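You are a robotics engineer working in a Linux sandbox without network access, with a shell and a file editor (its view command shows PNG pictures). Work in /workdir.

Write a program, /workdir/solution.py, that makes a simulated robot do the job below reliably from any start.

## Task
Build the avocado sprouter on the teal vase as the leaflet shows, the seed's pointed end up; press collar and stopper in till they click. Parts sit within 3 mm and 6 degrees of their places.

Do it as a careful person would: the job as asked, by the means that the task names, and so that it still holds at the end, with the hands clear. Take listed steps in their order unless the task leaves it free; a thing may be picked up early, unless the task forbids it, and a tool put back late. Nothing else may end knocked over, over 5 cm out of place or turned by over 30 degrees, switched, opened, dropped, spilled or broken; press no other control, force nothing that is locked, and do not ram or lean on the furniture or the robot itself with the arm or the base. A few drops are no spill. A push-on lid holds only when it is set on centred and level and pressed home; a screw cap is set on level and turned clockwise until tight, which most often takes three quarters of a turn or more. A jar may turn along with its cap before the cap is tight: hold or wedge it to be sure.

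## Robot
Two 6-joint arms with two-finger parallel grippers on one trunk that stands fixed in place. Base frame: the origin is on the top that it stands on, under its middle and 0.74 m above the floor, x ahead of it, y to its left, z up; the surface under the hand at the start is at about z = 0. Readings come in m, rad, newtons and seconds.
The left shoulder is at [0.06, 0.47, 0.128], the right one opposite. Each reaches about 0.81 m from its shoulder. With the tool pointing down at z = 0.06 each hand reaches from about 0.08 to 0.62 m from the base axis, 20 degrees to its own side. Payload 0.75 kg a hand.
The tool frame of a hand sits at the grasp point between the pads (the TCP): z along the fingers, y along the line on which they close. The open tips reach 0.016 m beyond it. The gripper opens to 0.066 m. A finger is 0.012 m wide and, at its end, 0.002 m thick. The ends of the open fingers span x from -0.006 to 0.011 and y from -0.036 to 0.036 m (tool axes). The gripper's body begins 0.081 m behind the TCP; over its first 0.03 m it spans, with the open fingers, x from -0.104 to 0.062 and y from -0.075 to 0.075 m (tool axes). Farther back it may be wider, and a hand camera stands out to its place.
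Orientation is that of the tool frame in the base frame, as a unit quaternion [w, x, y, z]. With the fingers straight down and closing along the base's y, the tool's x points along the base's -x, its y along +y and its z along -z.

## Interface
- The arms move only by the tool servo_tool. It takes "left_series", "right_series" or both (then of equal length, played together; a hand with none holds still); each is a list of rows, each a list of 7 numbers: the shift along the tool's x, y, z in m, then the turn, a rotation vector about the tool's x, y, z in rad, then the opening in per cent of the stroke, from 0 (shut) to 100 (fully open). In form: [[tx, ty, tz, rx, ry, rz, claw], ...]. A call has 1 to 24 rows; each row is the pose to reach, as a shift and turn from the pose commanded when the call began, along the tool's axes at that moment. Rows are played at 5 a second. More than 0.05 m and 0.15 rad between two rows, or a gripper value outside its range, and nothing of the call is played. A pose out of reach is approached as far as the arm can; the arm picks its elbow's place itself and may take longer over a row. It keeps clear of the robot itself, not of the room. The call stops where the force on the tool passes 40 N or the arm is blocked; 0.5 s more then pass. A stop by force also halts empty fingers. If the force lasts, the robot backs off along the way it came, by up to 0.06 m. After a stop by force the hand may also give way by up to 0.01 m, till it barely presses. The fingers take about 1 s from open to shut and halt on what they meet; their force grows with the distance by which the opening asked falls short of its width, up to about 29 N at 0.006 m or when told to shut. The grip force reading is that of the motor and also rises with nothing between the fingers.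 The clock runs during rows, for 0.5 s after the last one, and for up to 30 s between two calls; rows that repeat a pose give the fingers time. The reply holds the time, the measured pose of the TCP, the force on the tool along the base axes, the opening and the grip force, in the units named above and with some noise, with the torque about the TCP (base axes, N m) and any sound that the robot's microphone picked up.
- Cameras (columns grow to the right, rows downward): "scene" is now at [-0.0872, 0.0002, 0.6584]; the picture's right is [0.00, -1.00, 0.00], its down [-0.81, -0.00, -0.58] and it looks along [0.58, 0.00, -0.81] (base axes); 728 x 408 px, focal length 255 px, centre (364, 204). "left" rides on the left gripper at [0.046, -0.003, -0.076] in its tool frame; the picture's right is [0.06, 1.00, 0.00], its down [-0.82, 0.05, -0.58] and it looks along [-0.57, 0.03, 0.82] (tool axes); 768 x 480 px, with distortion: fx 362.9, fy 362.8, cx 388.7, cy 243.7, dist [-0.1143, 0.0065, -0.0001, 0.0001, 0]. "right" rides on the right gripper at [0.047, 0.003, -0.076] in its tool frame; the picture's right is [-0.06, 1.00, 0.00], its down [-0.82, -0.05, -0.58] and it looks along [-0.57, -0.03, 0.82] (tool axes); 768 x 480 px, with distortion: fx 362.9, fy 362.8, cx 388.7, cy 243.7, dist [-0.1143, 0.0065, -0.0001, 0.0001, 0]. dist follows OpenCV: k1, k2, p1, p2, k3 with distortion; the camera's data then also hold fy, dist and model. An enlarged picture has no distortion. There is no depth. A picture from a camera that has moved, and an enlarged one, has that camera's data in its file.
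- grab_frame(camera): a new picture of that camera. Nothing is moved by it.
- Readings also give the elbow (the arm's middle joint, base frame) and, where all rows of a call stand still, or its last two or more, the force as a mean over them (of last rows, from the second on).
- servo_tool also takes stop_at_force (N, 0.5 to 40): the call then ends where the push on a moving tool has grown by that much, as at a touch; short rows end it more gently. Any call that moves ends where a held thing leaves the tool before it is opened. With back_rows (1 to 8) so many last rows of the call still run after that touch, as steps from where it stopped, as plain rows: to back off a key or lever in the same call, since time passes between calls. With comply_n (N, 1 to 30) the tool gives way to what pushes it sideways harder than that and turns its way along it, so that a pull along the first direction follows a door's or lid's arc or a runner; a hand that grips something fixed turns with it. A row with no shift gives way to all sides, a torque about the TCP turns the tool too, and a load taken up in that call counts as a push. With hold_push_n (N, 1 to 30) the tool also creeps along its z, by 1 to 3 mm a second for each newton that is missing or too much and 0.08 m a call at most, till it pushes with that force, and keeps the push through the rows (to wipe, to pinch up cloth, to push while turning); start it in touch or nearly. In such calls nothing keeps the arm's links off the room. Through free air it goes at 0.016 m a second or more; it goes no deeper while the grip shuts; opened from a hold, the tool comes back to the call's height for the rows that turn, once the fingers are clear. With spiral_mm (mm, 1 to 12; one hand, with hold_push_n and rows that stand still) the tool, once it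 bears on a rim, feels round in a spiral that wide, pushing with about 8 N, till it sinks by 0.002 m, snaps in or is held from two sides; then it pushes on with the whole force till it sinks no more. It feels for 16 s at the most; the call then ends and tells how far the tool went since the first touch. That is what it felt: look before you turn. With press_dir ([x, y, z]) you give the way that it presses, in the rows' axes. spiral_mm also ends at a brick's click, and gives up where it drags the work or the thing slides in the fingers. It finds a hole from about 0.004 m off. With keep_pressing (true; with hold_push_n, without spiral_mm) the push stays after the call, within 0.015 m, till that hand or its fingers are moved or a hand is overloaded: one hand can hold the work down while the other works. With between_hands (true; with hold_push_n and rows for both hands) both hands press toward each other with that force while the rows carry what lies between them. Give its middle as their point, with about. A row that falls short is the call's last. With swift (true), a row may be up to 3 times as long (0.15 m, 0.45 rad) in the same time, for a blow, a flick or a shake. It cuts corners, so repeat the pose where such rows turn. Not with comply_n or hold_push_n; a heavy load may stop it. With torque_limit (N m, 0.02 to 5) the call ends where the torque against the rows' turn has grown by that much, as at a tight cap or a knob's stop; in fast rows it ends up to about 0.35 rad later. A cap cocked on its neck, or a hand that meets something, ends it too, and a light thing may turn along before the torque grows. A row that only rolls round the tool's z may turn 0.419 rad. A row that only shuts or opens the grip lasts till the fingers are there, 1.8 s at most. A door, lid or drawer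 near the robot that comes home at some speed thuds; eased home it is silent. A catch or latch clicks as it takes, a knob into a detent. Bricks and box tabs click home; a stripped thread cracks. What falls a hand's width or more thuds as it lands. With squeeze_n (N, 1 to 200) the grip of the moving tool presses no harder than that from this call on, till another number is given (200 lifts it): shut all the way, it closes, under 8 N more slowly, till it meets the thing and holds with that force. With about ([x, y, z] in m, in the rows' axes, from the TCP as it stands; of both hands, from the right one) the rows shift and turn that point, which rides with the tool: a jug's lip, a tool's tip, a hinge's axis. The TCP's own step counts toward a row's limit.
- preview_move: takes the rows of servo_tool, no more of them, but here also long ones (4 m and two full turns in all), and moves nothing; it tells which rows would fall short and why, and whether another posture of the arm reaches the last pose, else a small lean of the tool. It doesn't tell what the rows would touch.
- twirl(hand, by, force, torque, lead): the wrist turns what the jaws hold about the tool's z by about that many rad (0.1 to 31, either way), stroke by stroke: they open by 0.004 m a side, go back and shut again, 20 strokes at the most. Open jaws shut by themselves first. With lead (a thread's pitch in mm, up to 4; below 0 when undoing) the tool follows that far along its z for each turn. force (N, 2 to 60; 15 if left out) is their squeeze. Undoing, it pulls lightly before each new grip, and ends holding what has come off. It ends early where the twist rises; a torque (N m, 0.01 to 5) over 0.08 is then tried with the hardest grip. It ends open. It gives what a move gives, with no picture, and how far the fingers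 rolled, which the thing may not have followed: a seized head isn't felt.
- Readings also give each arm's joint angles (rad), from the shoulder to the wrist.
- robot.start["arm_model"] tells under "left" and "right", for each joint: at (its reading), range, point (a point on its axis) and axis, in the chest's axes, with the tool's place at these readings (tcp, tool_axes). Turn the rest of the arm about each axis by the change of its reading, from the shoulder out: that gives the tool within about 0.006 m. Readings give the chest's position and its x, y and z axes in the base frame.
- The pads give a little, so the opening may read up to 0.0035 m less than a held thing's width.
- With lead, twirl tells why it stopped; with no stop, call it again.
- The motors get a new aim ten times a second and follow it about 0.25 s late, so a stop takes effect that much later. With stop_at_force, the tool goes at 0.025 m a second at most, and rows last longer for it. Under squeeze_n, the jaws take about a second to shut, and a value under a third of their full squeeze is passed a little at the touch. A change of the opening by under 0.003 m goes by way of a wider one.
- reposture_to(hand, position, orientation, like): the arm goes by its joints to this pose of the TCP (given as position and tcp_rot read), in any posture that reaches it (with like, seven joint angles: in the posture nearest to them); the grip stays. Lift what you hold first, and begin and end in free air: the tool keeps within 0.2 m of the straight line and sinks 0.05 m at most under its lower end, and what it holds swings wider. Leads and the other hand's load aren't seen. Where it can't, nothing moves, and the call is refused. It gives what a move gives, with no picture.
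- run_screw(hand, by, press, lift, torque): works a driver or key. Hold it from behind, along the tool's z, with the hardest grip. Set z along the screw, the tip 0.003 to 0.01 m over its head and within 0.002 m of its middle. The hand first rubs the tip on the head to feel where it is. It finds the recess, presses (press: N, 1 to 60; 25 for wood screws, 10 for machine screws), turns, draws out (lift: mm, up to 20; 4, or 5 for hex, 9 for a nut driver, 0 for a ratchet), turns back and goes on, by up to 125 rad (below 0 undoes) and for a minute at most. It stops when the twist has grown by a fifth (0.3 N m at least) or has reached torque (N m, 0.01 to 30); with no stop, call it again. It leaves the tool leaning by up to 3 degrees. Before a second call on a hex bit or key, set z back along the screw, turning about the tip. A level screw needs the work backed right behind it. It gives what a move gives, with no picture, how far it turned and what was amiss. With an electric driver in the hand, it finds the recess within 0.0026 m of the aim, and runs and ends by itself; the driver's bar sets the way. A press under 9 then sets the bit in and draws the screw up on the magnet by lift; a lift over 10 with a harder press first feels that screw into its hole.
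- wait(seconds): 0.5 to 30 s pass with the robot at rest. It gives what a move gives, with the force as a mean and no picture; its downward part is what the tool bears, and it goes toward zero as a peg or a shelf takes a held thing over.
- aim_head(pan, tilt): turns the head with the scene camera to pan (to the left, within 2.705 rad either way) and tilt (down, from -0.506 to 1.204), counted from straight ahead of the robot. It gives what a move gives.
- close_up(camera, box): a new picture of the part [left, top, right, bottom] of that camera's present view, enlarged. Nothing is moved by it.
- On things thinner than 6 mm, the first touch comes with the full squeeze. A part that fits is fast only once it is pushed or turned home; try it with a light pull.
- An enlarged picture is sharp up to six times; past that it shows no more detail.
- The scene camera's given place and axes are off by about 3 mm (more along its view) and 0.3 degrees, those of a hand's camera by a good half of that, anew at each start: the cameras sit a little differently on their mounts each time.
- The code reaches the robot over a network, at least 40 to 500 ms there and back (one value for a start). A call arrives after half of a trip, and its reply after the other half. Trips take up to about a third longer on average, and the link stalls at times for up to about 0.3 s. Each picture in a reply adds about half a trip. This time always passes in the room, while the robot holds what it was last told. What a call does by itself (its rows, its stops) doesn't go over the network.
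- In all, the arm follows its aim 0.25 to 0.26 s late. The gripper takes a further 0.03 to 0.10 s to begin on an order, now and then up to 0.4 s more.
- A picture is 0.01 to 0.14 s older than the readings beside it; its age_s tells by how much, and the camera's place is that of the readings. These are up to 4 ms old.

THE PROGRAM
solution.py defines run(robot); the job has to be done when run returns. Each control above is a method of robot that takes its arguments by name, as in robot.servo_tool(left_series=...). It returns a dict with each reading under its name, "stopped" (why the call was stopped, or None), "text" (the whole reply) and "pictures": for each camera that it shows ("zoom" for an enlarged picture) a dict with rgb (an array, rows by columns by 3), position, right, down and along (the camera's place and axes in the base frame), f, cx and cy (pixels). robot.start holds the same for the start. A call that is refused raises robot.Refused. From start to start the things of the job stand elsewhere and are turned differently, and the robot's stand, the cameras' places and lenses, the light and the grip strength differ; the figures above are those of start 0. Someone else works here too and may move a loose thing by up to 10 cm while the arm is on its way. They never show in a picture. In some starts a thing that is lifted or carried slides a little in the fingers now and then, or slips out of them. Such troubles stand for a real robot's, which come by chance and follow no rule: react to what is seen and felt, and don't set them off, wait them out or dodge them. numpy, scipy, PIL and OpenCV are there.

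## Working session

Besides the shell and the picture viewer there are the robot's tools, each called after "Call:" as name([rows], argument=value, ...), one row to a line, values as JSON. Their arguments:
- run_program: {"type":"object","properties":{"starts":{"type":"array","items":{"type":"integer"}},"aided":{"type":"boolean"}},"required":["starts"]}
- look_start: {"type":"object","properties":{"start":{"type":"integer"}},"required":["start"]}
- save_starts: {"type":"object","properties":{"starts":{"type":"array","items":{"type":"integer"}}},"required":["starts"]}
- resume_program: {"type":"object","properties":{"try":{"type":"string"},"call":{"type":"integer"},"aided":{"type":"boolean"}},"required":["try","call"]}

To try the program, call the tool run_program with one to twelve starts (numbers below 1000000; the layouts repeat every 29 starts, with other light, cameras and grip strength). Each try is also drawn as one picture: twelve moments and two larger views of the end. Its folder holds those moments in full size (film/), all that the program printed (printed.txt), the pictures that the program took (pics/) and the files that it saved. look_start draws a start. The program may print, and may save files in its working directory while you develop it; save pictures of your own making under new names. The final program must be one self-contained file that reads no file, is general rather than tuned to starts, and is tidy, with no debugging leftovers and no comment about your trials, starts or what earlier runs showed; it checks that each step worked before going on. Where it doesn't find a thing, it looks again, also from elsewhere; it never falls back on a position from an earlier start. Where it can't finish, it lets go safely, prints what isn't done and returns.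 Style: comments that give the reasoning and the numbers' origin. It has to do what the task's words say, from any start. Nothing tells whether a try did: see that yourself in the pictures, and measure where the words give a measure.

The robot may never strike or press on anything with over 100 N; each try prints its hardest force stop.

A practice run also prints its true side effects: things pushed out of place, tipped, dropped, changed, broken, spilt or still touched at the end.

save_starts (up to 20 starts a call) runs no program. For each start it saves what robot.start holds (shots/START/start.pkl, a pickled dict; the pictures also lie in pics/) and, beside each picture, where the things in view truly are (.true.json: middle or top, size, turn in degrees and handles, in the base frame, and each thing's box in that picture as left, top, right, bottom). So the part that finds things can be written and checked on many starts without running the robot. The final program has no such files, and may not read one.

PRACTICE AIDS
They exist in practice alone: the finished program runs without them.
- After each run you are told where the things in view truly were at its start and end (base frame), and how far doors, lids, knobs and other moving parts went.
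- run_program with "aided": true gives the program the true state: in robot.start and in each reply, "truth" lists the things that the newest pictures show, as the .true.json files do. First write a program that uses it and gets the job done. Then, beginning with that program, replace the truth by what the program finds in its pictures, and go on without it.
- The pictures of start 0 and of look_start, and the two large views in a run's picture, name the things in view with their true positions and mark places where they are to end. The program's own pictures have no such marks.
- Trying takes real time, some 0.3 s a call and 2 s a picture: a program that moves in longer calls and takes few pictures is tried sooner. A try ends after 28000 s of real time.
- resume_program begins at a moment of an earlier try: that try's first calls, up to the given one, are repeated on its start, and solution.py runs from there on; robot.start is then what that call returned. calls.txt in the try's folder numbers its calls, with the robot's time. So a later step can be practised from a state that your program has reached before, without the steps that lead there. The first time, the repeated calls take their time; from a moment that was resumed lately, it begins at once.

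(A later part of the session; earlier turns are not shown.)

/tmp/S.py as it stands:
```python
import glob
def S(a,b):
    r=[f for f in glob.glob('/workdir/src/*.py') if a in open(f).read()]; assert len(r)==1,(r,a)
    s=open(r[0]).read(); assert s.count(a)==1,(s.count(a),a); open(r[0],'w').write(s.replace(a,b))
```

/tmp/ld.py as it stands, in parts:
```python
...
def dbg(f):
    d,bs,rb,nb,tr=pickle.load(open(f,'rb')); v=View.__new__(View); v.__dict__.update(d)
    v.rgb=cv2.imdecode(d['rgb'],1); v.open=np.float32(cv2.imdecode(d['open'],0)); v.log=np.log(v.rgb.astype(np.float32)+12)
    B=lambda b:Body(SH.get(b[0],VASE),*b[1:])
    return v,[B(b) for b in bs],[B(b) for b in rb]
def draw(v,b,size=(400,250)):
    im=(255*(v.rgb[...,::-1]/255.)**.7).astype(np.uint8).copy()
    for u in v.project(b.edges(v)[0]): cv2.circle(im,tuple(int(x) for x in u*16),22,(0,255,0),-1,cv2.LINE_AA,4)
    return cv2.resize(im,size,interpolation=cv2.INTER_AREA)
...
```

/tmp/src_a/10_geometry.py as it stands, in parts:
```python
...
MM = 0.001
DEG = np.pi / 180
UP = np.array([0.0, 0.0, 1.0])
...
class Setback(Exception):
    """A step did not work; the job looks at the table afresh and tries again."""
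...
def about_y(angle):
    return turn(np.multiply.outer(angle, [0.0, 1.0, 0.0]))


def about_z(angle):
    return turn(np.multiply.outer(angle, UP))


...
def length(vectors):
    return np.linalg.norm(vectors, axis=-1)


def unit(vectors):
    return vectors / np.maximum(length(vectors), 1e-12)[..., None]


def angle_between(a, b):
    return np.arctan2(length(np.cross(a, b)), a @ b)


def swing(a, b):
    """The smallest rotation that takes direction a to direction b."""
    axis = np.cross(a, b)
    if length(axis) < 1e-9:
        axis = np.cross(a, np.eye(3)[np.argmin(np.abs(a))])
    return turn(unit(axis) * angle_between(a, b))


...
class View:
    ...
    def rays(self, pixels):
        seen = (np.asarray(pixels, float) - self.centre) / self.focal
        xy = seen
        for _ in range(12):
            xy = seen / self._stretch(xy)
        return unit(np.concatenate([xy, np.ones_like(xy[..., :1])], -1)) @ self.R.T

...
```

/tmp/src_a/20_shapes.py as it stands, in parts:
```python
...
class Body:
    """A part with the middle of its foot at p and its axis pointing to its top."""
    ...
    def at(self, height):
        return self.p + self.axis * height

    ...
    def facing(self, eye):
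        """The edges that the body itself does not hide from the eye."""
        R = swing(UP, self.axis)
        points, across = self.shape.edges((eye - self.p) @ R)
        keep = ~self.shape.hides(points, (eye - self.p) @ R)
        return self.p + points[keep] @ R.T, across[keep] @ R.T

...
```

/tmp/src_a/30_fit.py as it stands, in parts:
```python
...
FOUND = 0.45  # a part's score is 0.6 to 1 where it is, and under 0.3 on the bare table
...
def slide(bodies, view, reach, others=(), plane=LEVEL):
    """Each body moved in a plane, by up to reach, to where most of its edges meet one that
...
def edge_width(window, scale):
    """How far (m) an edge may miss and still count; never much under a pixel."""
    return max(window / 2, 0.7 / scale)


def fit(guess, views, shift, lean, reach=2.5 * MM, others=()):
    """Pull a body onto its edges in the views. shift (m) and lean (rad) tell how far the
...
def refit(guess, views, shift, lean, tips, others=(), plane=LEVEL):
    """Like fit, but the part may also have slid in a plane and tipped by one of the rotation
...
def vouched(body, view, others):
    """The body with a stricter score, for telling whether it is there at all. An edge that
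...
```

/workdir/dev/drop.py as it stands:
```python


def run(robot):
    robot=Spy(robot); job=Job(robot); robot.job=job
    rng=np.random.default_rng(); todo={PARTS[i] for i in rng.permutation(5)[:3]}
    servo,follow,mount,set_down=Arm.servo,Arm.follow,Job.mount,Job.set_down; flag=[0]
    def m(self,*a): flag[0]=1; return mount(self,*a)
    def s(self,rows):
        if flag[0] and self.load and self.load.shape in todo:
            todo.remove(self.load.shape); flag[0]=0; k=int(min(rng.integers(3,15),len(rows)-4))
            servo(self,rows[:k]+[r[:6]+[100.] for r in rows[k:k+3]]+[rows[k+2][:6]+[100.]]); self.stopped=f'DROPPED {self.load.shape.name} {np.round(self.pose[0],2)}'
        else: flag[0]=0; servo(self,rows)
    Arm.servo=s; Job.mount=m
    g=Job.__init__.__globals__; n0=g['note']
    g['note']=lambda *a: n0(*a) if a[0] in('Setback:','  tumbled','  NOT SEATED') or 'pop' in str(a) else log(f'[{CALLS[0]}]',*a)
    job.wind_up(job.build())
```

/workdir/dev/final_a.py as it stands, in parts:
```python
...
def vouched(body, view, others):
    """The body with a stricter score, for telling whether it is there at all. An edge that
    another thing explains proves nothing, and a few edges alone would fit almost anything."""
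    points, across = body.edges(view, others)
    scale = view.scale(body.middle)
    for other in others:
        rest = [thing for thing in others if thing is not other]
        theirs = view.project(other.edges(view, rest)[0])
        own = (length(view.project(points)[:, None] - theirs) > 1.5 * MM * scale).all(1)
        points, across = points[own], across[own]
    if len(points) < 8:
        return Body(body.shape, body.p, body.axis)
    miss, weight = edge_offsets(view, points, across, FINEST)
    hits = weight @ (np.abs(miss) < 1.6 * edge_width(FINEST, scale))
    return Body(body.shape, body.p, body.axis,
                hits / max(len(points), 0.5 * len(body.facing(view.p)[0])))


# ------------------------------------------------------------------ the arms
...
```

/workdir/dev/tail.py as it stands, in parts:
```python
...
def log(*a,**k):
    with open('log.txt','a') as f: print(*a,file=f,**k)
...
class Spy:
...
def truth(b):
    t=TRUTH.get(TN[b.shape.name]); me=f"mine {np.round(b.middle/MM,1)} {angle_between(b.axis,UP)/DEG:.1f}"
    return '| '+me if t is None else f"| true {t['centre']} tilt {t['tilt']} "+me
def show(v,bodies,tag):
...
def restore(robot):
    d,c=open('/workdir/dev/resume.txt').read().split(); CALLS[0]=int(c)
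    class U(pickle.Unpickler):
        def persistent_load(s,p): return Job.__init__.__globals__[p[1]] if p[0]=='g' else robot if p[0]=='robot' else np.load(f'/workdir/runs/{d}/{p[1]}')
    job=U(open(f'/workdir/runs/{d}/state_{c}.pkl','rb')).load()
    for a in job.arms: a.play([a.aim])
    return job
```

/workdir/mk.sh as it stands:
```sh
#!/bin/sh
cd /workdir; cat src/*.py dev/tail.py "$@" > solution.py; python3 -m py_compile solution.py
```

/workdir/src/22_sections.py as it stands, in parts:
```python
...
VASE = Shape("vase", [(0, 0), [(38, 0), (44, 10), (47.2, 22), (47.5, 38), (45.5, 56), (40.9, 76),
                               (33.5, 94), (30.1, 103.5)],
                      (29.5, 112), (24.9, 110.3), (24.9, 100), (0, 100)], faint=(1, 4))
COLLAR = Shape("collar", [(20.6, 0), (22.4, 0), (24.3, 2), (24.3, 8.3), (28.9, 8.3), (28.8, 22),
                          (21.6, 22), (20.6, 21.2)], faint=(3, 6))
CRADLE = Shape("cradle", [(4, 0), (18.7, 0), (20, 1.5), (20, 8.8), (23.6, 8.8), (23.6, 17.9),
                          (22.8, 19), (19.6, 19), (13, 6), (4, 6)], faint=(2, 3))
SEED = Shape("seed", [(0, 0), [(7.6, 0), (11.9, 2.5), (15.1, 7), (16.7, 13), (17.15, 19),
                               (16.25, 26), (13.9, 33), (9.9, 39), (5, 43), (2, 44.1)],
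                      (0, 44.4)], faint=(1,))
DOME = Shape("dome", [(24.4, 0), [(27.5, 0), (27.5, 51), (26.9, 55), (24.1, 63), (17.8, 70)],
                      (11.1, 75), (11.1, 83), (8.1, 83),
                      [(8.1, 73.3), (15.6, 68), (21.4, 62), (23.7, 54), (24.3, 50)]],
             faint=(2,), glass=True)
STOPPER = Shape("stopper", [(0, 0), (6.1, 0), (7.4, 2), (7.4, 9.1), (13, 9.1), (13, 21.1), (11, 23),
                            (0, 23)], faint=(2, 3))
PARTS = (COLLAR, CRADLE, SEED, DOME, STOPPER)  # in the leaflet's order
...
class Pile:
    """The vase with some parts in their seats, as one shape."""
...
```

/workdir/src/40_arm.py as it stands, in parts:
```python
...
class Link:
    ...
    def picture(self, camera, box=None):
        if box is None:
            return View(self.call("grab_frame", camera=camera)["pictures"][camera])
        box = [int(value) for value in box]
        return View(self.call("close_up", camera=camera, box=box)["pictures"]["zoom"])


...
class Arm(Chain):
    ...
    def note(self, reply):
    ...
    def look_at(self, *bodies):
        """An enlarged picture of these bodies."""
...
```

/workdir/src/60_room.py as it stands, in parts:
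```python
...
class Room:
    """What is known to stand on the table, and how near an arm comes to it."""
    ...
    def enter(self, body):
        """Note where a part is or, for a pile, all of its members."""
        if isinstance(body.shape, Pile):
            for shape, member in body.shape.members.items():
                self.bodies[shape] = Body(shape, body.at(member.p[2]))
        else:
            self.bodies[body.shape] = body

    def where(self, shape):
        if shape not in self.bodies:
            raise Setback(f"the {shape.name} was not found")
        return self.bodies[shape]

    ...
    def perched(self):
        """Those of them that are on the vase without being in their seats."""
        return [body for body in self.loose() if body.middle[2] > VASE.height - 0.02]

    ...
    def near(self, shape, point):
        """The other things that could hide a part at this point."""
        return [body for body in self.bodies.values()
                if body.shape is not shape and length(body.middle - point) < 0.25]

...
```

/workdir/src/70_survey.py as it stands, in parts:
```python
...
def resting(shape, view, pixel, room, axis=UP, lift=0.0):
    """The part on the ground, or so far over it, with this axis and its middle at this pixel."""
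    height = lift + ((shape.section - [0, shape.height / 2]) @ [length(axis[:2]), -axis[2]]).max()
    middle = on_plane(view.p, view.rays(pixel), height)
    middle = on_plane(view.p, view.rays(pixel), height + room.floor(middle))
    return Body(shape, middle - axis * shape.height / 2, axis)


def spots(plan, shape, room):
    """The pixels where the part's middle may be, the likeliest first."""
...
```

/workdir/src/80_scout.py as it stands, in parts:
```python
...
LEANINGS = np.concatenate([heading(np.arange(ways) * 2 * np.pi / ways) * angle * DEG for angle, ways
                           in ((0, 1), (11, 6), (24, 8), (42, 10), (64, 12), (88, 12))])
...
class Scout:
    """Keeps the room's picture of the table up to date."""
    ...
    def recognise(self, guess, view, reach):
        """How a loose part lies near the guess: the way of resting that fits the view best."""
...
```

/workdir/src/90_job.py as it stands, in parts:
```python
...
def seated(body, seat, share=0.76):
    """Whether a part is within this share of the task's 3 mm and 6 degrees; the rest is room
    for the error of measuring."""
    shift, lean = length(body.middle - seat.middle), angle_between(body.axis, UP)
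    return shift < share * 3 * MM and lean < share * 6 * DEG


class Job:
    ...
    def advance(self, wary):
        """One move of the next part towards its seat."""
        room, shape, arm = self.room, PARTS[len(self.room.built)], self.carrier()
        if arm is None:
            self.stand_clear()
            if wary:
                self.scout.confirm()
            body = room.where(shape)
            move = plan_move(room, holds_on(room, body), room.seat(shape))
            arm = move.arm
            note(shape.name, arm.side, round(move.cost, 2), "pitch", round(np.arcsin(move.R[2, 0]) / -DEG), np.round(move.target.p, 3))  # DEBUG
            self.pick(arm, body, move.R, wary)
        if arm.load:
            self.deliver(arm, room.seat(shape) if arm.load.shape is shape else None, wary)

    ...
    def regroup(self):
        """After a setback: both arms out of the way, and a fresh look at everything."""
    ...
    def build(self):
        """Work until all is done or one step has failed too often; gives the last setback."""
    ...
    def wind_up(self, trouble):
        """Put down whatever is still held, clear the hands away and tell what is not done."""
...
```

```bash
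cd /workdir && sed -n 1,32p src/10_geometry.py; grep -h '^final' runs/0[67]*/log.txt | python3 -c "
import sys,re,numpy as np,collections
D=collections.defaultdict(list)
for l in sys.stdin:
    m=re.match(r'final (\w+) \[(.*?)\] \[(.*?)\] ([\d.]+)',l)
    D[m[1]].append((np.linalg.norm(np.array(m[2].split(),float)),np.linalg.norm(np.array(m[3].split(),float)),float(m[4])))
for k,v in D.items():
    v=np.array(v); print(k,len(v),np.sort(v[:,0])[-5:].round(1),np.sort(v[:,1])[-5:].round(1),np.sort(v[:,2])[:5])
"
```

```text
"""Builds the avocado sprouter on its vase: collar, cradle, seed, dome and stopper.

The head finds everything on the table, and the wood's grain calibrates the soft arms. Each part
is found by fitting its outline to pictures: where it lies, how it sits in the fingers, and how
it sits on the vase afterwards. The catches of collar and stopper are pressed until they are heard
to click. After any setback the arms stand clear, and the work goes on from a fresh look.
"""

from collections import Counter, namedtuple
from contextlib import suppress
from copy import copy
from itertools import product

import cv2
import numpy as np
from scipy.spatial.transform import Rotation

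MM = 0.001
DEG = np.pi / 180
UP = np.array([0.0, 0.0, 1.0])
LEVEL = np.eye(3)[:2]


class Setback(Exception):
    """A step did not work; the job looks at the table afresh and tries again."""


class Slid(Setback):
    """The held part has shifted in the fingers; only its move needs planning again."""


# ------------------------------------------------------------------ geometry
collar 84 [1.1 1.1 1.2 2.7 2.9] [2.9 3.  3.2 6.4 8.3] [0. 0. 0. 0. 0.]
cradle 84 [2.5 2.5 2.5 2.6 2.6] [3.2 3.2 3.4 3.9 4.1] [0.14 0.15 0.15 0.15 0.16]
seed 84 [2.1 6.  6.4 6.5 6.7] [ 1.3 38.6 39.1 41.3 52.1] [0.   0.   0.   0.22 0.33]
dome 84 [2.6 2.8 2.9 3.3 4.7] [3.  3.1 3.4 4.4 5. ] [0.27 0.35 0.36 0.36 0.36]
stopper 84 [0.8 0.8 0.8 0.8 0.9] [1.1 1.1 1.1 1.1 1.1] [0.79 0.82 0.83 0.83 0.86]
```

```bash
cd /workdir && python3 - <<'E'
exec(open('/tmp/S.py').read())
S("from copy import copy\n","from copy import copy\nfrom functools import partial\n")
S("""FINEST = 0.3 * MM""","""SURE = 0.75  # among other things' edges, a chance match can come up to about this
FINEST = 0.3 * MM""")
S('''def seated(body, seat, share=0.76):
    """Whether a part is within this share of the task's 3 mm and 6 degrees; the rest is room
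    for the error of measuring."""
    shift, lean = length(body.middle - seat.middle), angle_between(body.axis, UP)
    return shift < share * 3 * MM and lean < share * 6 * DEG


''','')
S('''def slippage(shape):''','''def seated(body, seat, share=0.76):
    """Whether a part is within this share of the task's 3 mm and 6 degrees; the rest is room
    for the error of measuring."""
    shift, lean = length(body.middle - seat.middle), angle_between(body.axis, UP)
    return shift < share * 3 * MM and lean < share * 6 * DEG


def slippage(shape):''')
S('''        best = max(found, key=lambda body: body.score + favour * (body.axis[2] > 0.5))
        if best.score < 0.75 and shape in PARTS:
            # Among so many poses one fits a little better by chance; a true one does much better.
            rival = self.tumbled(shape, view, pixel, reach, others)
            if rival.score > max(best.score, FOUND) + 0.12:
                note("  tumbled", shape.name, round(best.score, 2), round(rival.score, 2), np.round(rival.axis, 2), truth(rival))  # DEBUG
                return rival
        return best

    def tumbled(self, shape, view, pixel, reach, others):
        """How a part lies that may have come to rest on the tray's rim or against another part:
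        any way up, and off the ground. Its size in the picture tells how far off."""
        guesses = [resting(shape, view, pixel, self.room, axis, lift)
                   for axis in ALL_WAYS for lift in (0, 10 * MM)]
        guesses = sorted(slide(guesses, view, reach, others), key=score_of)[-10:]
        slack = swing(UP, view.rays(pixel)) * [2 * MM, 2 * MM, 6 * MM]
        for _ in range(2):
            guesses = [fit(body, [view], slack, 8 * DEG, others=others) for body in guesses]
            guesses = sorted(guesses, key=score_of)[-4:]
        log("    any way", [round(b.score, 2) for b in guesses])  # DEBUG
        return vouched(guesses[-1], view, others)

    def on_pile(self, shape, view):
        """How the part sits at its seat, going by this view."""
        seat = self.room.seat(shape)
        others = self.room.near(shape, seat.p)
        return vouched(refit(seat, [view], 1.5 * MM, 2 * DEG, LEANINGS, others), view, others)

    def take_stock(self, view):
        """Note which parts are on the vase still, and whether the next one is perched there."""
        room = self.room
        while room.built and self.on_pile(room.built[-1], view).score < 0.7 * FOUND:
            del room.bodies[room.built.pop()]
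        for shape in filter(room.lacks, PARTS[len(room.built):][:1]):
            body = self.on_pile(shape, view)
            log("  perched?", shape.name, round(body.score, 2))  # DEBUG
            if body.score > 1.4 * FOUND:  # the pile's own edges flatter the score
                room.enter(body)

    def search(self, plan, enlarge):
        """Look in a plan for all that is not found yet; enlarge gives a closer picture."""
        room = self.room
        # Each thing that is found is left out of the search for the fainter ones after it.
        for shape in filter(room.lacks, (VASE, CRADLE, STOPPER, SEED, DOME, COLLAR)):
            for pixel in spots(plan, shape, room):
                forms = [Pile(room.built), VASE] if shape is VASE and room.built else [shape]
                guess = resting(forms[0], plan, pixel, room)
                view = enlarge(guess)
                body = max((self.recognise(Body(form, guess.p), view, 25 * MM) for form in forms),
                           key=score_of)
                show(view, [body], "find")  # DEBUG
                if body.score > FOUND:
                    log("  found", shape.name, np.round(body.axis, 2), truth(body))  # DEBUG
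                    room.enter(body)
                    if shape is VASE:
                        room.enter(room.pile())
                        self.take_stock(view)
                    break
''','''        best = max(found, key=lambda body: body.score + favour * (body.axis[2] > 0.5))
        return tumbled(best, partial(resting, shape, view, pixel, self.room), view, reach, others)

    def at_seat(self, shape, view):
        """How the part sits at its seat, going by this view."""
        seat = self.room.seat(shape)
        others = self.room.near(shape, seat.p)
        return vouched(refit(seat, [view], 1.5 * MM, 2 * DEG, LEANINGS, others), view, others)

    def on_pile(self, shape, view):
        """How the part sits at its seat or, after a fall, anywhere else on the pile's top."""
        seat = self.room.seat(shape)

        def placed(axis, lift):
            return Body(shape, seat.middle + lift * UP - axis * shape.height / 2, axis)

        return tumbled(self.at_seat(shape, view), placed, view, COLLAR.radius,
                       self.room.near(shape, seat.p))

    def take_stock(self, view):
        """Note which parts are on the vase still, as far as a view from afar can tell."""
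        room = self.room
        while room.built:
            body = self.at_seat(room.built[-1], view)
            log("  stock", body.shape.name, round(body.score, 2), np.round((body.middle - room.seat(body.shape).middle) / MM, 1), truth(body))  # DEBUG
            if body.score > 0.7 * FOUND and seated(body, room.seat(body.shape), 2.5):
                return
            del room.bodies[room.built.pop()]

    def sightings(self, shape, plan, enlarge):
        """What closer pictures show where a thing may be: on the table, and then on the pile."""
        room = self.room
        forms = [Pile(room.built), VASE] if shape is VASE and room.built else [shape]
        for pixel in spots(plan, shape, room):
            guess = resting(forms[0], plan, pixel, room)
            view = enlarge(guess)
            for form in forms:
                yield self.recognise(Body(form, guess.p), view, 25 * MM), view
        if shape in PARTS[len(room.built):][:1] and VASE in room.bodies:
            view = enlarge(room.seat(shape), Body(COLLAR, room.seat(shape).p))
            body = self.on_pile(shape, view)
            log("  perched?", shape.name, round(body.score, 2))  # DEBUG
            body.score -= 0.15  # the pile's edges and the leaflet's drawings behind it flatter it
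            yield body, view

    def search(self, plan, enlarge):
        """Look in a plan for all that is not found yet; enlarge gives a closer picture."""
        room = self.room
        # Each thing that is found is left out of the search for the fainter ones after it.
        for shape in filter(room.lacks, (VASE, CRADLE, STOPPER, SEED, DOME, COLLAR)):
            credit, best = FOUND, None
            for body, view in self.sightings(shape, plan, enlarge):
                show(view, [body], "find")  # DEBUG
                if room.credit(body) > credit:
                    credit, best = room.credit(body), (body, view)
                if credit > SURE:
                    break
            if best:
                log("  found", shape.name, np.round(best[0].axis, 2), truth(best[0]))  # DEBUG
                room.enter(best[0])
                if shape is VASE:
                    room.enter(room.pile())
                    self.take_stock(best[1])
''')
S('''# Directions spread evenly over the sphere by the golden angle, some 16 degrees apart.
ALL_WAYS = about_z(np.arange(160) * 137.5 * DEG) @ about_y(np.arccos(np.linspace(-1, 1, 160))) @ UP
''','')
S('''FINEST = 0.3 * MM  # about how true the parts' sections are
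''','''FINEST = 0.3 * MM  # about how true the parts' sections are
# Directions spread evenly over the sphere by the golden angle, some 16 degrees apart.
ALL_WAYS = about_z(np.arange(160) * 137.5 * DEG) @ about_y(np.arccos(np.linspace(-1, 1, 160))) @ UP
''')
open('src/30_fit.py','a').write('''

def tumbled(usual, placed, view, reach, others):
    """The usual fit of a part, unless the view shows that it has come to rest on something, any
    way up. placed gives it with an axis and a height; its size in the view tells that better."""
    if usual.score > SURE or usual.shape not in PARTS:
        return usual
    guesses = [placed(axis, lift) for axis in ALL_WAYS for lift in (0, 10 * MM)]
    guesses = sorted(slide(guesses, view, reach, others), key=score_of)[-10:]
    slack = swing(UP, unit(view.p - usual.middle)) * [2 * MM, 2 * MM, 6 * MM]
    for _ in range(2):
        guesses = [fit(body, [view], slack, 8 * DEG, others=others) for body in guesses]
        guesses = sorted(guesses, key=score_of)[-4:]
    rival = vouched(guesses[-1], view, others)
    log("    any way", [round(b.score, 2) for b in guesses], round(rival.score, 2))  # DEBUG
    if rival.score > max(usual.score, FOUND) + 0.12:  # DEBUG
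        note("  tumbled", usual.shape.name, round(usual.score, 2), round(rival.score, 2), np.round(rival.axis, 2), truth(rival))  # DEBUG
    # Among so many poses one fits a little better by chance; a true one does much better.
    return rival if rival.score > max(usual.score, FOUND) + 0.12 else usual
''')
S('''        self.shunned = []  # hand poses from which a step has failed
''','''        self.shunned = []  # hand poses from which a step has failed
        self.missed = []  # things as they were believed to be when a closer look said otherwise
''')
S('''    def pile(self):
        return Body(Pile''','''    def miss(self, body):
        """Note that a thing is not where it seemed to be, and give the setback that this is."""
        self.missed.append(body)
        return Setback(f"the {body.shape.name} is not where it was expected")

    def credit(self, body):
        """A find's score, less something for each time that the part was missed there; else
        a chance match would be found again and again."""
        return body.score - 0.15 * sum(length(other.middle - body.middle) < 25 * MM
                                       for other in self.missed if other.shape is body.shape)

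    def pile(self):
        return Body(Pile''')
S('''raise Setback(f"the {thing.shape.name} is no longer where it was")''','raise room.miss(thing)')
S('''raise Setback(f"the {shape.name} is no longer where it was")''','raise room.miss(body)')
S('''raise Setback(f"the {shape.name} is not on the vase")''','raise room.miss(seat)')
S('''raise Setback("the vase is no longer where it was")''','raise room.miss(pile)')
S("seed = self.scout.on_pile(SEED, view)","seed = self.scout.at_seat(SEED, view)")
S("body = self.scout.on_pile(shape, view)  # DEBUG","body = self.scout.at_seat(shape, view)  # DEBUG")
S('''        view = arm.look_at(room.seat(shape), Body(COLLAR, room.seat(shape).at(-0.01)))
''','''        seat = room.seat(shape)
        view = arm.look_at(seat, Body(COLLAR, seat.at(-0.01)), *room.perched())
''')
S("length((body.p - target.p)[:2]) < 15 * MM]","length((body.p - target.p)[:2]) < 25 * MM]")
E
grep -n "on_pile\|at_seat" src/*.py; ./mk.sh dev/drop.py
cat > /tmp/pe.py <<'E'
exec(open('/tmp/ld.py').read())
S.log=lambda *a,**k: print(*a)
ims=[]
for f,nb in (('073_start0/dbg_393_find',4),('073_start0/dbg_427_set',4),('073_start12/dbg_345_find',3),('073_start12/dbg_379_find',3),('073_start26/dbg_205_find',1),('073_start21/dbg_011_find',0)):
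    v,bs,rb=dbg(f'runs/{f}.pkl')
    sc=Scout.__new__(Scout); sc.room=room=Room([]); room.built=list(PARTS[:nb])
    if 'find' in f: room.enter(Body(Pile(room.built),bs[0].p*[1,1,0]))
    else: room.bodies={b.shape:b for b in rb}
    t=time.time(); b=sc.on_pile(PARTS[nb],v); print(f,round(b.score,2),np.round((b.middle-room.seat(b.shape).middle)*1e3,1),np.round(b.axis,2),round(time.time()-t,1))
    ims.append(draw(v,b,(660,370)))
cv2.imwrite('/tmp/a.png',np.vstack([np.hstack(ims[i:i+2]) for i in range(0,len(ims),2)]))
E
python3 /tmp/pe.py
```

```text
src/80_scout.py:103:    def at_seat(self, shape, view):
src/80_scout.py:109:    def on_pile(self, shape, view):
src/80_scout.py:116:        return tumbled(self.at_seat(shape, view), placed, view, COLLAR.radius,
src/80_scout.py:123:            body = self.at_seat(room.built[-1], view)
src/80_scout.py:140:            body = self.on_pile(shape, view)
src/90_job.py:92:        seed = self.scout.at_seat(SEED, view)
src/90_job.py:103:        seat, body = self.sight_seat(shape, [view]), self.scout.on_pile(shape, view)
src/90_job.py:352:            body = self.scout.at_seat(shape, view)  # DEBUG
      refit 0.4 0.67
    any way [0.66, 0.68, 0.69, 0.69] 0.63
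073_start0/dbg_393_find 0.73 [-7.3  5.1  0.4] [-0.2  -0.15  0.97] 7.8
      refit 0.21 0.36
    any way [0.49, 0.5, 0.55, 0.58] 0.0
073_start0/dbg_427_set 0.46 [ 0.9 -9.4  1.2] [ 0.01 -0.9   0.45] 6.5
      refit 0.26 0.42
    any way [0.42, 0.43, 0.44, 0.5] 0.54
073_start12/dbg_345_find 0.4 [ -7.5 -13.3  -1.6] [-0.3  -0.28  0.91] 14.2
      refit 0.25 0.43
    any way [0.44, 0.45, 0.45, 0.49] 0.51
073_start12/dbg_379_find 0.41 [ -7.7 -13.4  -1.3] [-0.3  -0.28  0.91] 15.3
      refit 0.25 0.44
    any way [0.83, 0.86, 0.87, 0.87] 0.87
073_start26/dbg_205_find 0.87 [ 16.3 -14.5   7.1] [0.   0.01 1.  ] 9.0
      refit 0.31 0.57
    any way [0.37, 0.42, 0.59, 0.62] 0.57
073_start21/dbg_011_find 0.61 [ 1.6 -0.3  0.1] [-1.   -0.08  0.07] 8.4
```

View /tmp/a.png

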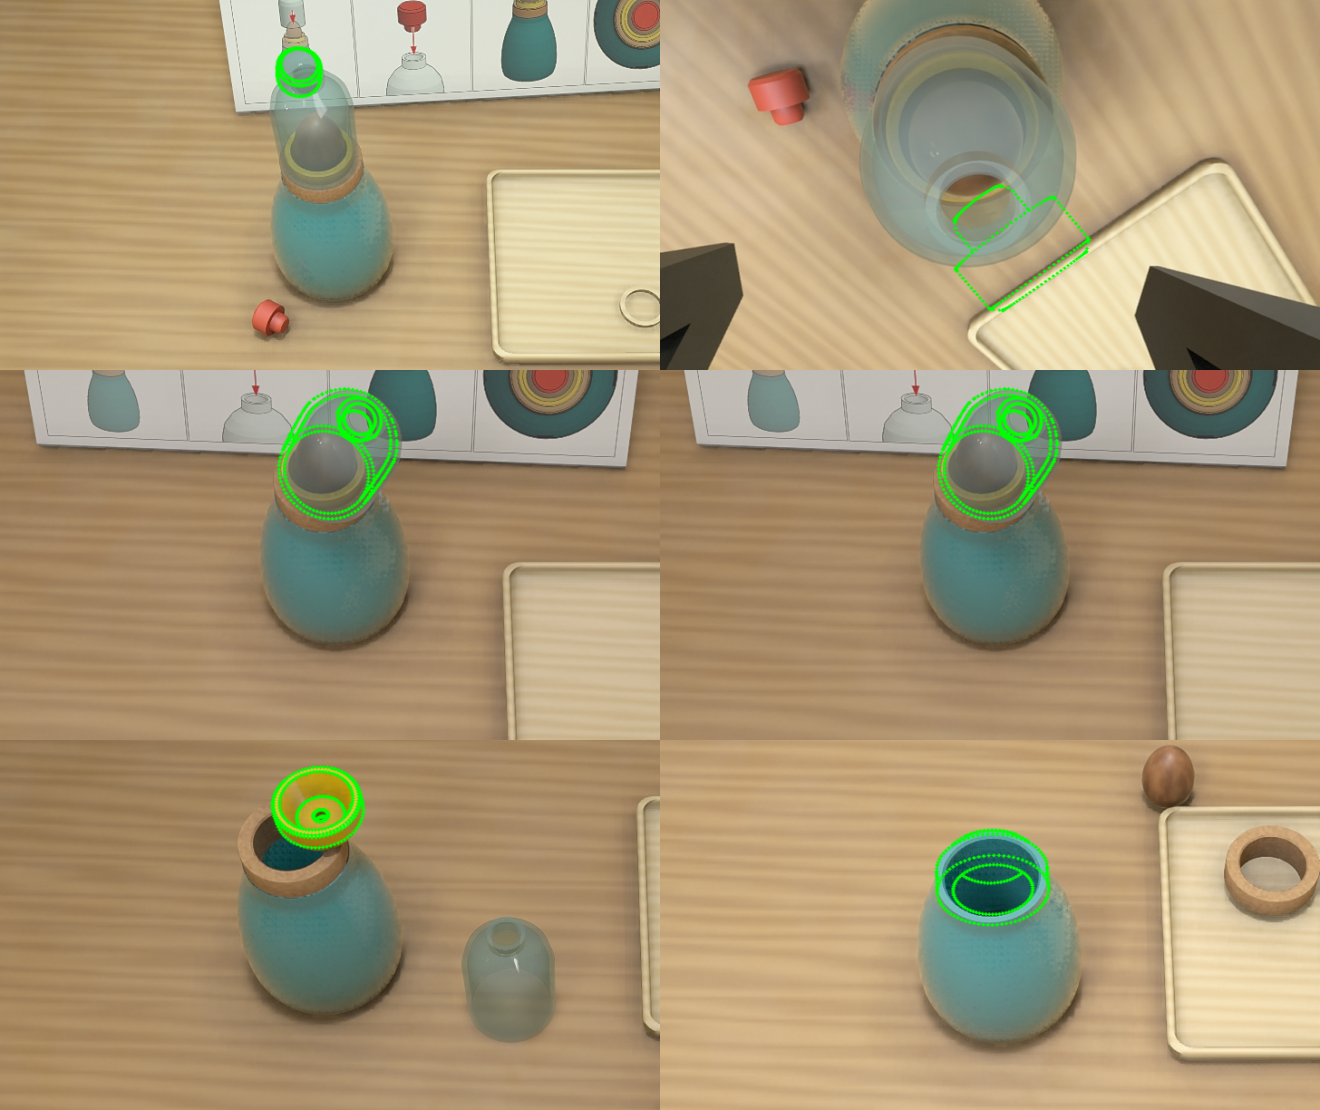

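```bash
cd /workdir && python3 - <<'E'
exec(open('/tmp/S.py').read())
S('''        self.missed = []  # things as they were believed to be when a closer look said otherwise
''','''        self.doubted = []  # finds that have come to nothing
''')
S('''    def miss(self, body):
        """Note that a thing is not where it seemed to be, and give the setback that this is."""
        self.missed.append(body)
        return Setback(f"the {body.shape.name} is not where it was expected")

    def credit(self, body):
        """A find's score, less something for each time that the part was missed there; else
        a chance match would be found again and again."""
        return body.score - 0.15 * sum(length(other.middle - body.middle) < 25 * MM
                                       for other in self.missed if other.shape is body.shape)
''','''    def credit(self, body):
        """A find's score. A faint one loses by each time that it has come to nothing, or else
        a chance match would be believed again and again."""
        doubts = sum(other.shape is body.shape and length(other.middle - body.middle) < 25 * MM
                     for other in self.doubted)
        return body.score - 0.08 * doubts * (body.score < SURE)
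''')
S('''                raise room.miss(thing)''','''                room.doubted.append(thing)
                raise Setback(f"the {thing.shape.name} is no longer where it was")''')
S('raise room.miss(body)','''raise Setback(f"the {shape.name} is no longer where it was")''')
S('raise room.miss(seat)','''raise Setback(f"the {shape.name} is not on the vase")''')
S('raise room.miss(pile)','''raise Setback("the vase is no longer where it was")''')
S('''            body = room.where(shape)
''','''            body = room.where(shape)
            room.doubted.append(body)  # if it is found here again, this move has failed
''')
S("body.score -= 0.15  #","body.score -= 0.1  #")
S('''    hits = weight @ (np.abs(miss) < 1.6 * edge_width(FINEST, scale))
    return Body(body.shape, body.p, body.axis,
                hits / max(len(points), 0.5 * len(body.facing(view.p)[0])))
''','''    hits = weight @ (np.abs(miss) < 1.6 * edge_width(FINEST, scale))
    due = max(len(points), 0.5 * len(body.facing(view.p)[0]))
    # About a fifth of the edges of glass are too faint to show.
    return Body(body.shape, body.p, body.axis, hits / (due * (0.82 if body.shape.glass else 1)))
''')
E
./mk.sh dev/drop.py; sed -i "s/^for f,nb in .*/for f,nb in (('073_start12\/dbg_345_find',3),('073_start12\/dbg_379_find',3),('073_start12\/dbg_413_find',3),('073_start12\/dbg_447_find',3)):/" /tmp/pe.py; python3 /tmp/pe.py; cat dev/re.py; ls runs/073_start12/state_* runs/073_start26/state_* runs/073_start0/state_* | tr '\n' ' '
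```

```text
      refit 0.26 0.42
    any way [0.42, 0.43, 0.44, 0.5] 0.66
073_start12/dbg_345_find 0.66 [-11.8 -16.3   3.5] [ 0.85 -0.21 -0.48] 15.5
      refit 0.25 0.43
    any way [0.44, 0.45, 0.45, 0.49] 0.63
073_start12/dbg_379_find 0.63 [-11.2 -16.3   2.9] [ 0.85 -0.21 -0.48] 14.4
      refit 0.26 0.4
    any way [0.43, 0.43, 0.44, 0.47] 0.63
073_start12/dbg_413_find 0.63 [-12.1 -16.2   3.4] [ 0.87 -0.21 -0.45] 15.2
      refit 0.25 0.42
    any way [0.43, 0.45, 0.45, 0.5] 0.65
073_start12/dbg_447_find 0.65 [-10.6 -16.2   2. ] [ 0.86 -0.21 -0.47] 13.7

def run(robot):
    robot=Spy(robot); job=restore(robot); robot.job=job
    job.wind_up(job.build())
runs/073_start0/state_124.pkl runs/073_start0/state_144.pkl runs/073_start0/state_173.pkl runs/073_start0/state_185.pkl runs/073_start0/state_216.pkl runs/073_start0/state_245.pkl runs/073_start0/state_258.pkl runs/073_start0/state_289.pkl runs/073_start0/state_320.pkl runs/073_start0/state_329.pkl runs/073_start0/state_364.pkl runs/073_start0/state_393.pkl runs/073_start0/state_408.pkl runs/073_start0/state_416.pkl runs/073_start0/state_427.pkl runs/073_start0/state_438.pkl runs/073_start0/state_458.pkl runs/073_start0/state_466.pkl runs/073_start0/state_473.pkl runs/073_start0/state_480.pkl runs/073_start0/state_487.pkl runs/073_start0/state_52.pkl runs/073_start0/state_76.pkl runs/073_start0/state_90.pkl runs/073_start12/state_121.pkl runs/073_start12/state_131.pkl runs/073_start12/state_158.pkl runs/073_start12/state_167.pkl runs/073_start12/state_200.pkl runs/073_start12/state_237.pkl runs/073_start12/state_270.pkl runs/073_start12/state_298.pkl runs/073_start12/state_312.pkl runs/073_start12/state_370.pkl runs/073_start12/state_404.pkl runs/073_start12/state_438.pkl runs/073_start12/state_472.pkl runs/073_start12/state_506.pkl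 runs/073_start12/state_540.pkl runs/073_start12/state_55.pkl runs/073_start12/state_574.pkl runs/073_start12/state_608.pkl runs/073_start12/state_640.pkl runs/073_start12/state_672.pkl runs/073_start12/state_704.pkl runs/073_start12/state_92.pkl runs/073_start26/state_123.pkl runs/073_start26/state_154.pkl runs/073_start26/state_164.pkl runs/073_start26/state_174.pkl runs/073_start26/state_209.pkl runs/073_start26/state_228.pkl runs/073_start26/state_252.pkl runs/073_start26/state_276.pkl runs/073_start26/state_295.pkl runs/073_start26/state_319.pkl runs/073_start26/state_343.pkl runs/073_start26/state_367.pkl runs/073_start26/state_386.pkl runs/073_start26/state_405.pkl runs/073_start26/state_424.pkl runs/073_start26/state_52.pkl runs/073_start26/state_83.pkl 
```

```bash
cd /workdir && python3 - <<'E'
exec(open('/tmp/S.py').read())
S('''        def placed(axis, lift):
''','''        def placed(axis, lift):
            if shape is DOME:  # it stays up there only over the seed, within 40 degrees of upright
                axis = unit(axis + 1.5 * UP)
''')
E
./mk.sh dev/drop.py; python3 /tmp/pe.py
```

```text
      refit 0.26 0.42
    any way [0.63, 0.63, 0.72, 0.72] 0.91
073_start12/dbg_345_find 0.91 [-10.1 -16.    0.2] [-0.26 -0.29  0.92] 12.9
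      refit 0.25 0.43
    any way [0.63, 0.64, 0.72, 0.72] 0.91
073_start12/dbg_379_find 0.91 [ -9.9 -16.    0. ] [-0.26 -0.29  0.92] 13.8
      refit 0.26 0.4
    any way [0.63, 0.63, 0.72, 0.73] 0.91
073_start12/dbg_413_find 0.91 [-10.  -16.    0.1] [-0.26 -0.29  0.92] 14.1
      refit 0.25 0.42
    any way [0.62, 0.63, 0.72, 0.72] 0.9
073_start12/dbg_447_find 0.9 [ -9.8 -16.   -0.2] [-0.26 -0.29  0.92] 14.8
```

View /tmp/a.png

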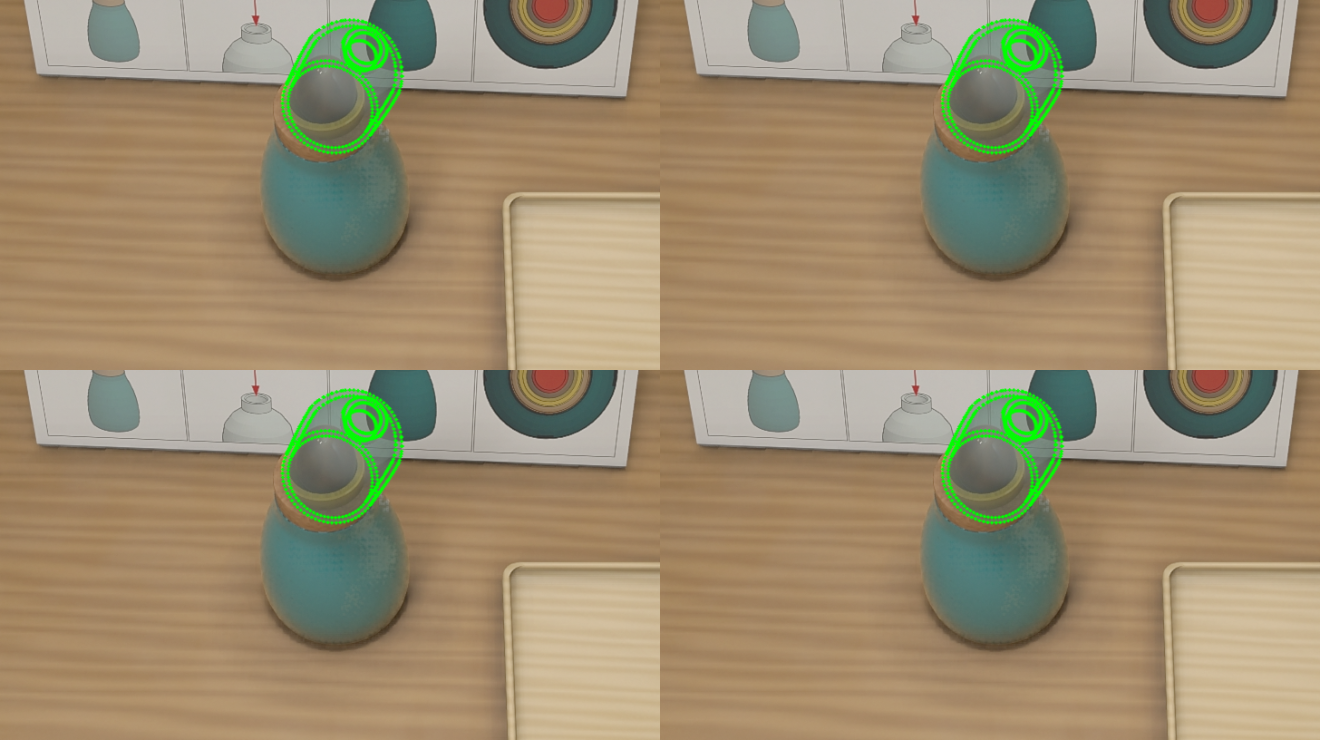

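```bash
cd /workdir && cat > dev/re.py <<'E'

def run(robot):
    robot=Spy(robot); job=restore(robot); robot.job=job
    job.room.__dict__.setdefault('doubted',[])
    job.regroup()
    job.wind_up(job.build())
E
echo "073_start12 370" > dev/resume.txt; ./mk.sh dev/re.py
```

```text
(no output)
```

Call:
resume_program(try="073_start12", call=370)

```text
start 12: the program crashed; ended at 742 s after 9 calls; force stops 0; side effects: none; picture: runs/074_start12/film.png
truly, at the start (base frame, m): sprouting vase middle [0.297, 0.06, 0.056], turned 36.0 degrees; seed cradle middle [0.177, 0.006, 0.01], turned 160.0 degrees; avocado seed middle [0.256, -0.259, 0.027], turned -116.0 degrees; glass dome middle [0.255, -0.083, 0.047], turned 131.0 degrees; cork collar middle [0.165, -0.087, 0.016], turned 173.0 degrees; vent stopper middle [0.119, -0.216, 0.012], turned 90.0 degrees; sprouter leaflet middle [0.502, 0.065, 0.133], turned -93.0 degrees; sprouter parts tray middle [0.222, -0.17, 0.007], turned -90.0 degrees
truly, at the end (base frame, m): sprouting vase middle [0.297, 0.06, 0.056], turned 36.0 degrees; seed cradle middle [0.296, 0.059, 0.126], turned 178.0 degrees; avocado seed middle [0.294, 0.057, 0.145], turned -78.0 degrees; glass dome middle [0.282, 0.043, 0.169], turned 147.0 degrees; cork collar middle [0.297, 0.06, 0.115], turned 31.0 degrees; vent stopper middle [0.119, -0.216, 0.012], turned 90.0 degrees
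Traceback (most recent call last):
  File "solution.py", line 2406, in run
    job.regroup()
    ~~~~~~~~~~~^^
  File "solution.py", line 2279, in regroup
    self.scout.survey()
    ~~~~~~~~~~~~~~~~~^^
  File "solution.py", line 1720, in survey
    self.search(plan, self.zoom_on)
    ~~~~~~~~~~~^^^^^^^^^^^^^^^^^^^^
  File "solution.py", line 1695, in search
    for body, view in self.sightings(shape, plan, enlarge):
                      ~~~~~~~~~~~~~~^^^^^^^^^^^^^^^^^^^^^^
  File "solution.py", line 1681, in sightings
    yield self.recognise(Body(form, guess.p), view, 25 * MM), view
          ~~~~~~~~~~~~~~^^^^^^^^^^^^^^^^^^^^^^^^^^^^^^^^^^^^
  File "solution.py", line 1638, in recognise
    found.append(vouched(body, view, others))
                 ~~~~~~~^^^^^^^^^^^^^^^^^^^^
  File "solution.py", line 526, in vouched
    return Body(body.shape, body.p, body.axis, hits / (due * (0.82 if body.shape.glass else 1)))
                                                                      ^^^^^^^^^^^^^^^^
AttributeError: 'Pile' object has no attribute 'glass'
```

```bash
cd /workdir && python3 - <<'E'
exec(open('/tmp/S.py').read())
S("(0.82 if body.shape.glass else 1)","(0.82 if body.shape is DOME else 1)")
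E
./mk.sh dev/re.py
```

```text
(no output)
```

Call:
resume_program(try="073_start12", call=370)

```text
start 12: the program ran to its end; ended at 1686 s after 351 calls; force stops 0; side effects: none; picture: runs/075_start12/film.png
truly, at the start (base frame, m): sprouting vase middle [0.297, 0.06, 0.056], turned 36.0 degrees; seed cradle middle [0.177, 0.006, 0.01], turned 160.0 degrees; avocado seed middle [0.256, -0.259, 0.027], turned -116.0 degrees; glass dome middle [0.255, -0.083, 0.047], turned 131.0 degrees; cork collar middle [0.165, -0.087, 0.016], turned 173.0 degrees; vent stopper middle [0.119, -0.216, 0.012], turned 90.0 degrees; sprouter leaflet middle [0.502, 0.065, 0.133], turned -93.0 degrees; sprouter parts tray middle [0.222, -0.17, 0.007], turned -90.0 degrees
truly, at the end (base frame, m): sprouting vase middle [0.296, 0.06, 0.056], turned 35.0 degrees; seed cradle middle [0.275, -0.021, 0.01], turned -30.0 degrees; avocado seed middle [0.211, -0.02, 0.019], turned 86.0 degrees; glass dome middle [0.206, -0.018, 0.027], turned -163.0 degrees; cork collar middle [0.296, 0.06, 0.115], turned 30.0 degrees; vent stopper middle [0.119, -0.216, 0.012], turned 90.0 degrees
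[409] Setback: the dome is no longer where it was
[436]   tumbled dome 0.24 0.66 [ 0.97 -0.06  0.25] | mine [300.8 184.7  49.9] 75.4
[439] Setback: the dome is no longer where it was
[476] Setback: the dome is no longer where it was
[512]   tumbled dome 0.31 0.6 [-0.97  0.    0.22] | mine [ 276.8 -156.2   43.4] 77.2
[515] Setback: the dome is no longer where it was
[552] Setback: the dome is no longer where it was
[584]   tumbled dome 0.31 0.63 [ 0.98 -0.   -0.22] | mine [ 276.4 -166.5   42. ] 102.6
[591] Setback: the dome is no longer where it was
[607]   tumbled dome 0.19 0.59 [0.99 0.01 0.11] | mine [ 171.4 -160.    51.4] 83.9
[612] Setback: the dome is no longer where it was
[648]   tumbled dome 0.31 0.66 [ 0.98  0.   -0.22] | mine [ 274.2 -145.2   33.9] 102.6
[651] Setback: the dome is no longer where it was
[670] seed left 1.28 pitch 11 [0.29  0.061 0.123]
[675]   NOT SEATED seed
[676] seed right 3.84 pitch -50 [0.18 0.14 0.  ]
[682]   NOT SEATED seed
[684] seed left 1.33 pitch 24 [0.294 0.061 0.122]
[689] Setback: the seed is not on the vase
[721] Setback: no hold serves for the next part where it is
Not done: the cradle is not in its place; the seed is not in its place; the dome is not in its place; the stopper is not in its place; last setback: no hold serves for the next part where it is
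```

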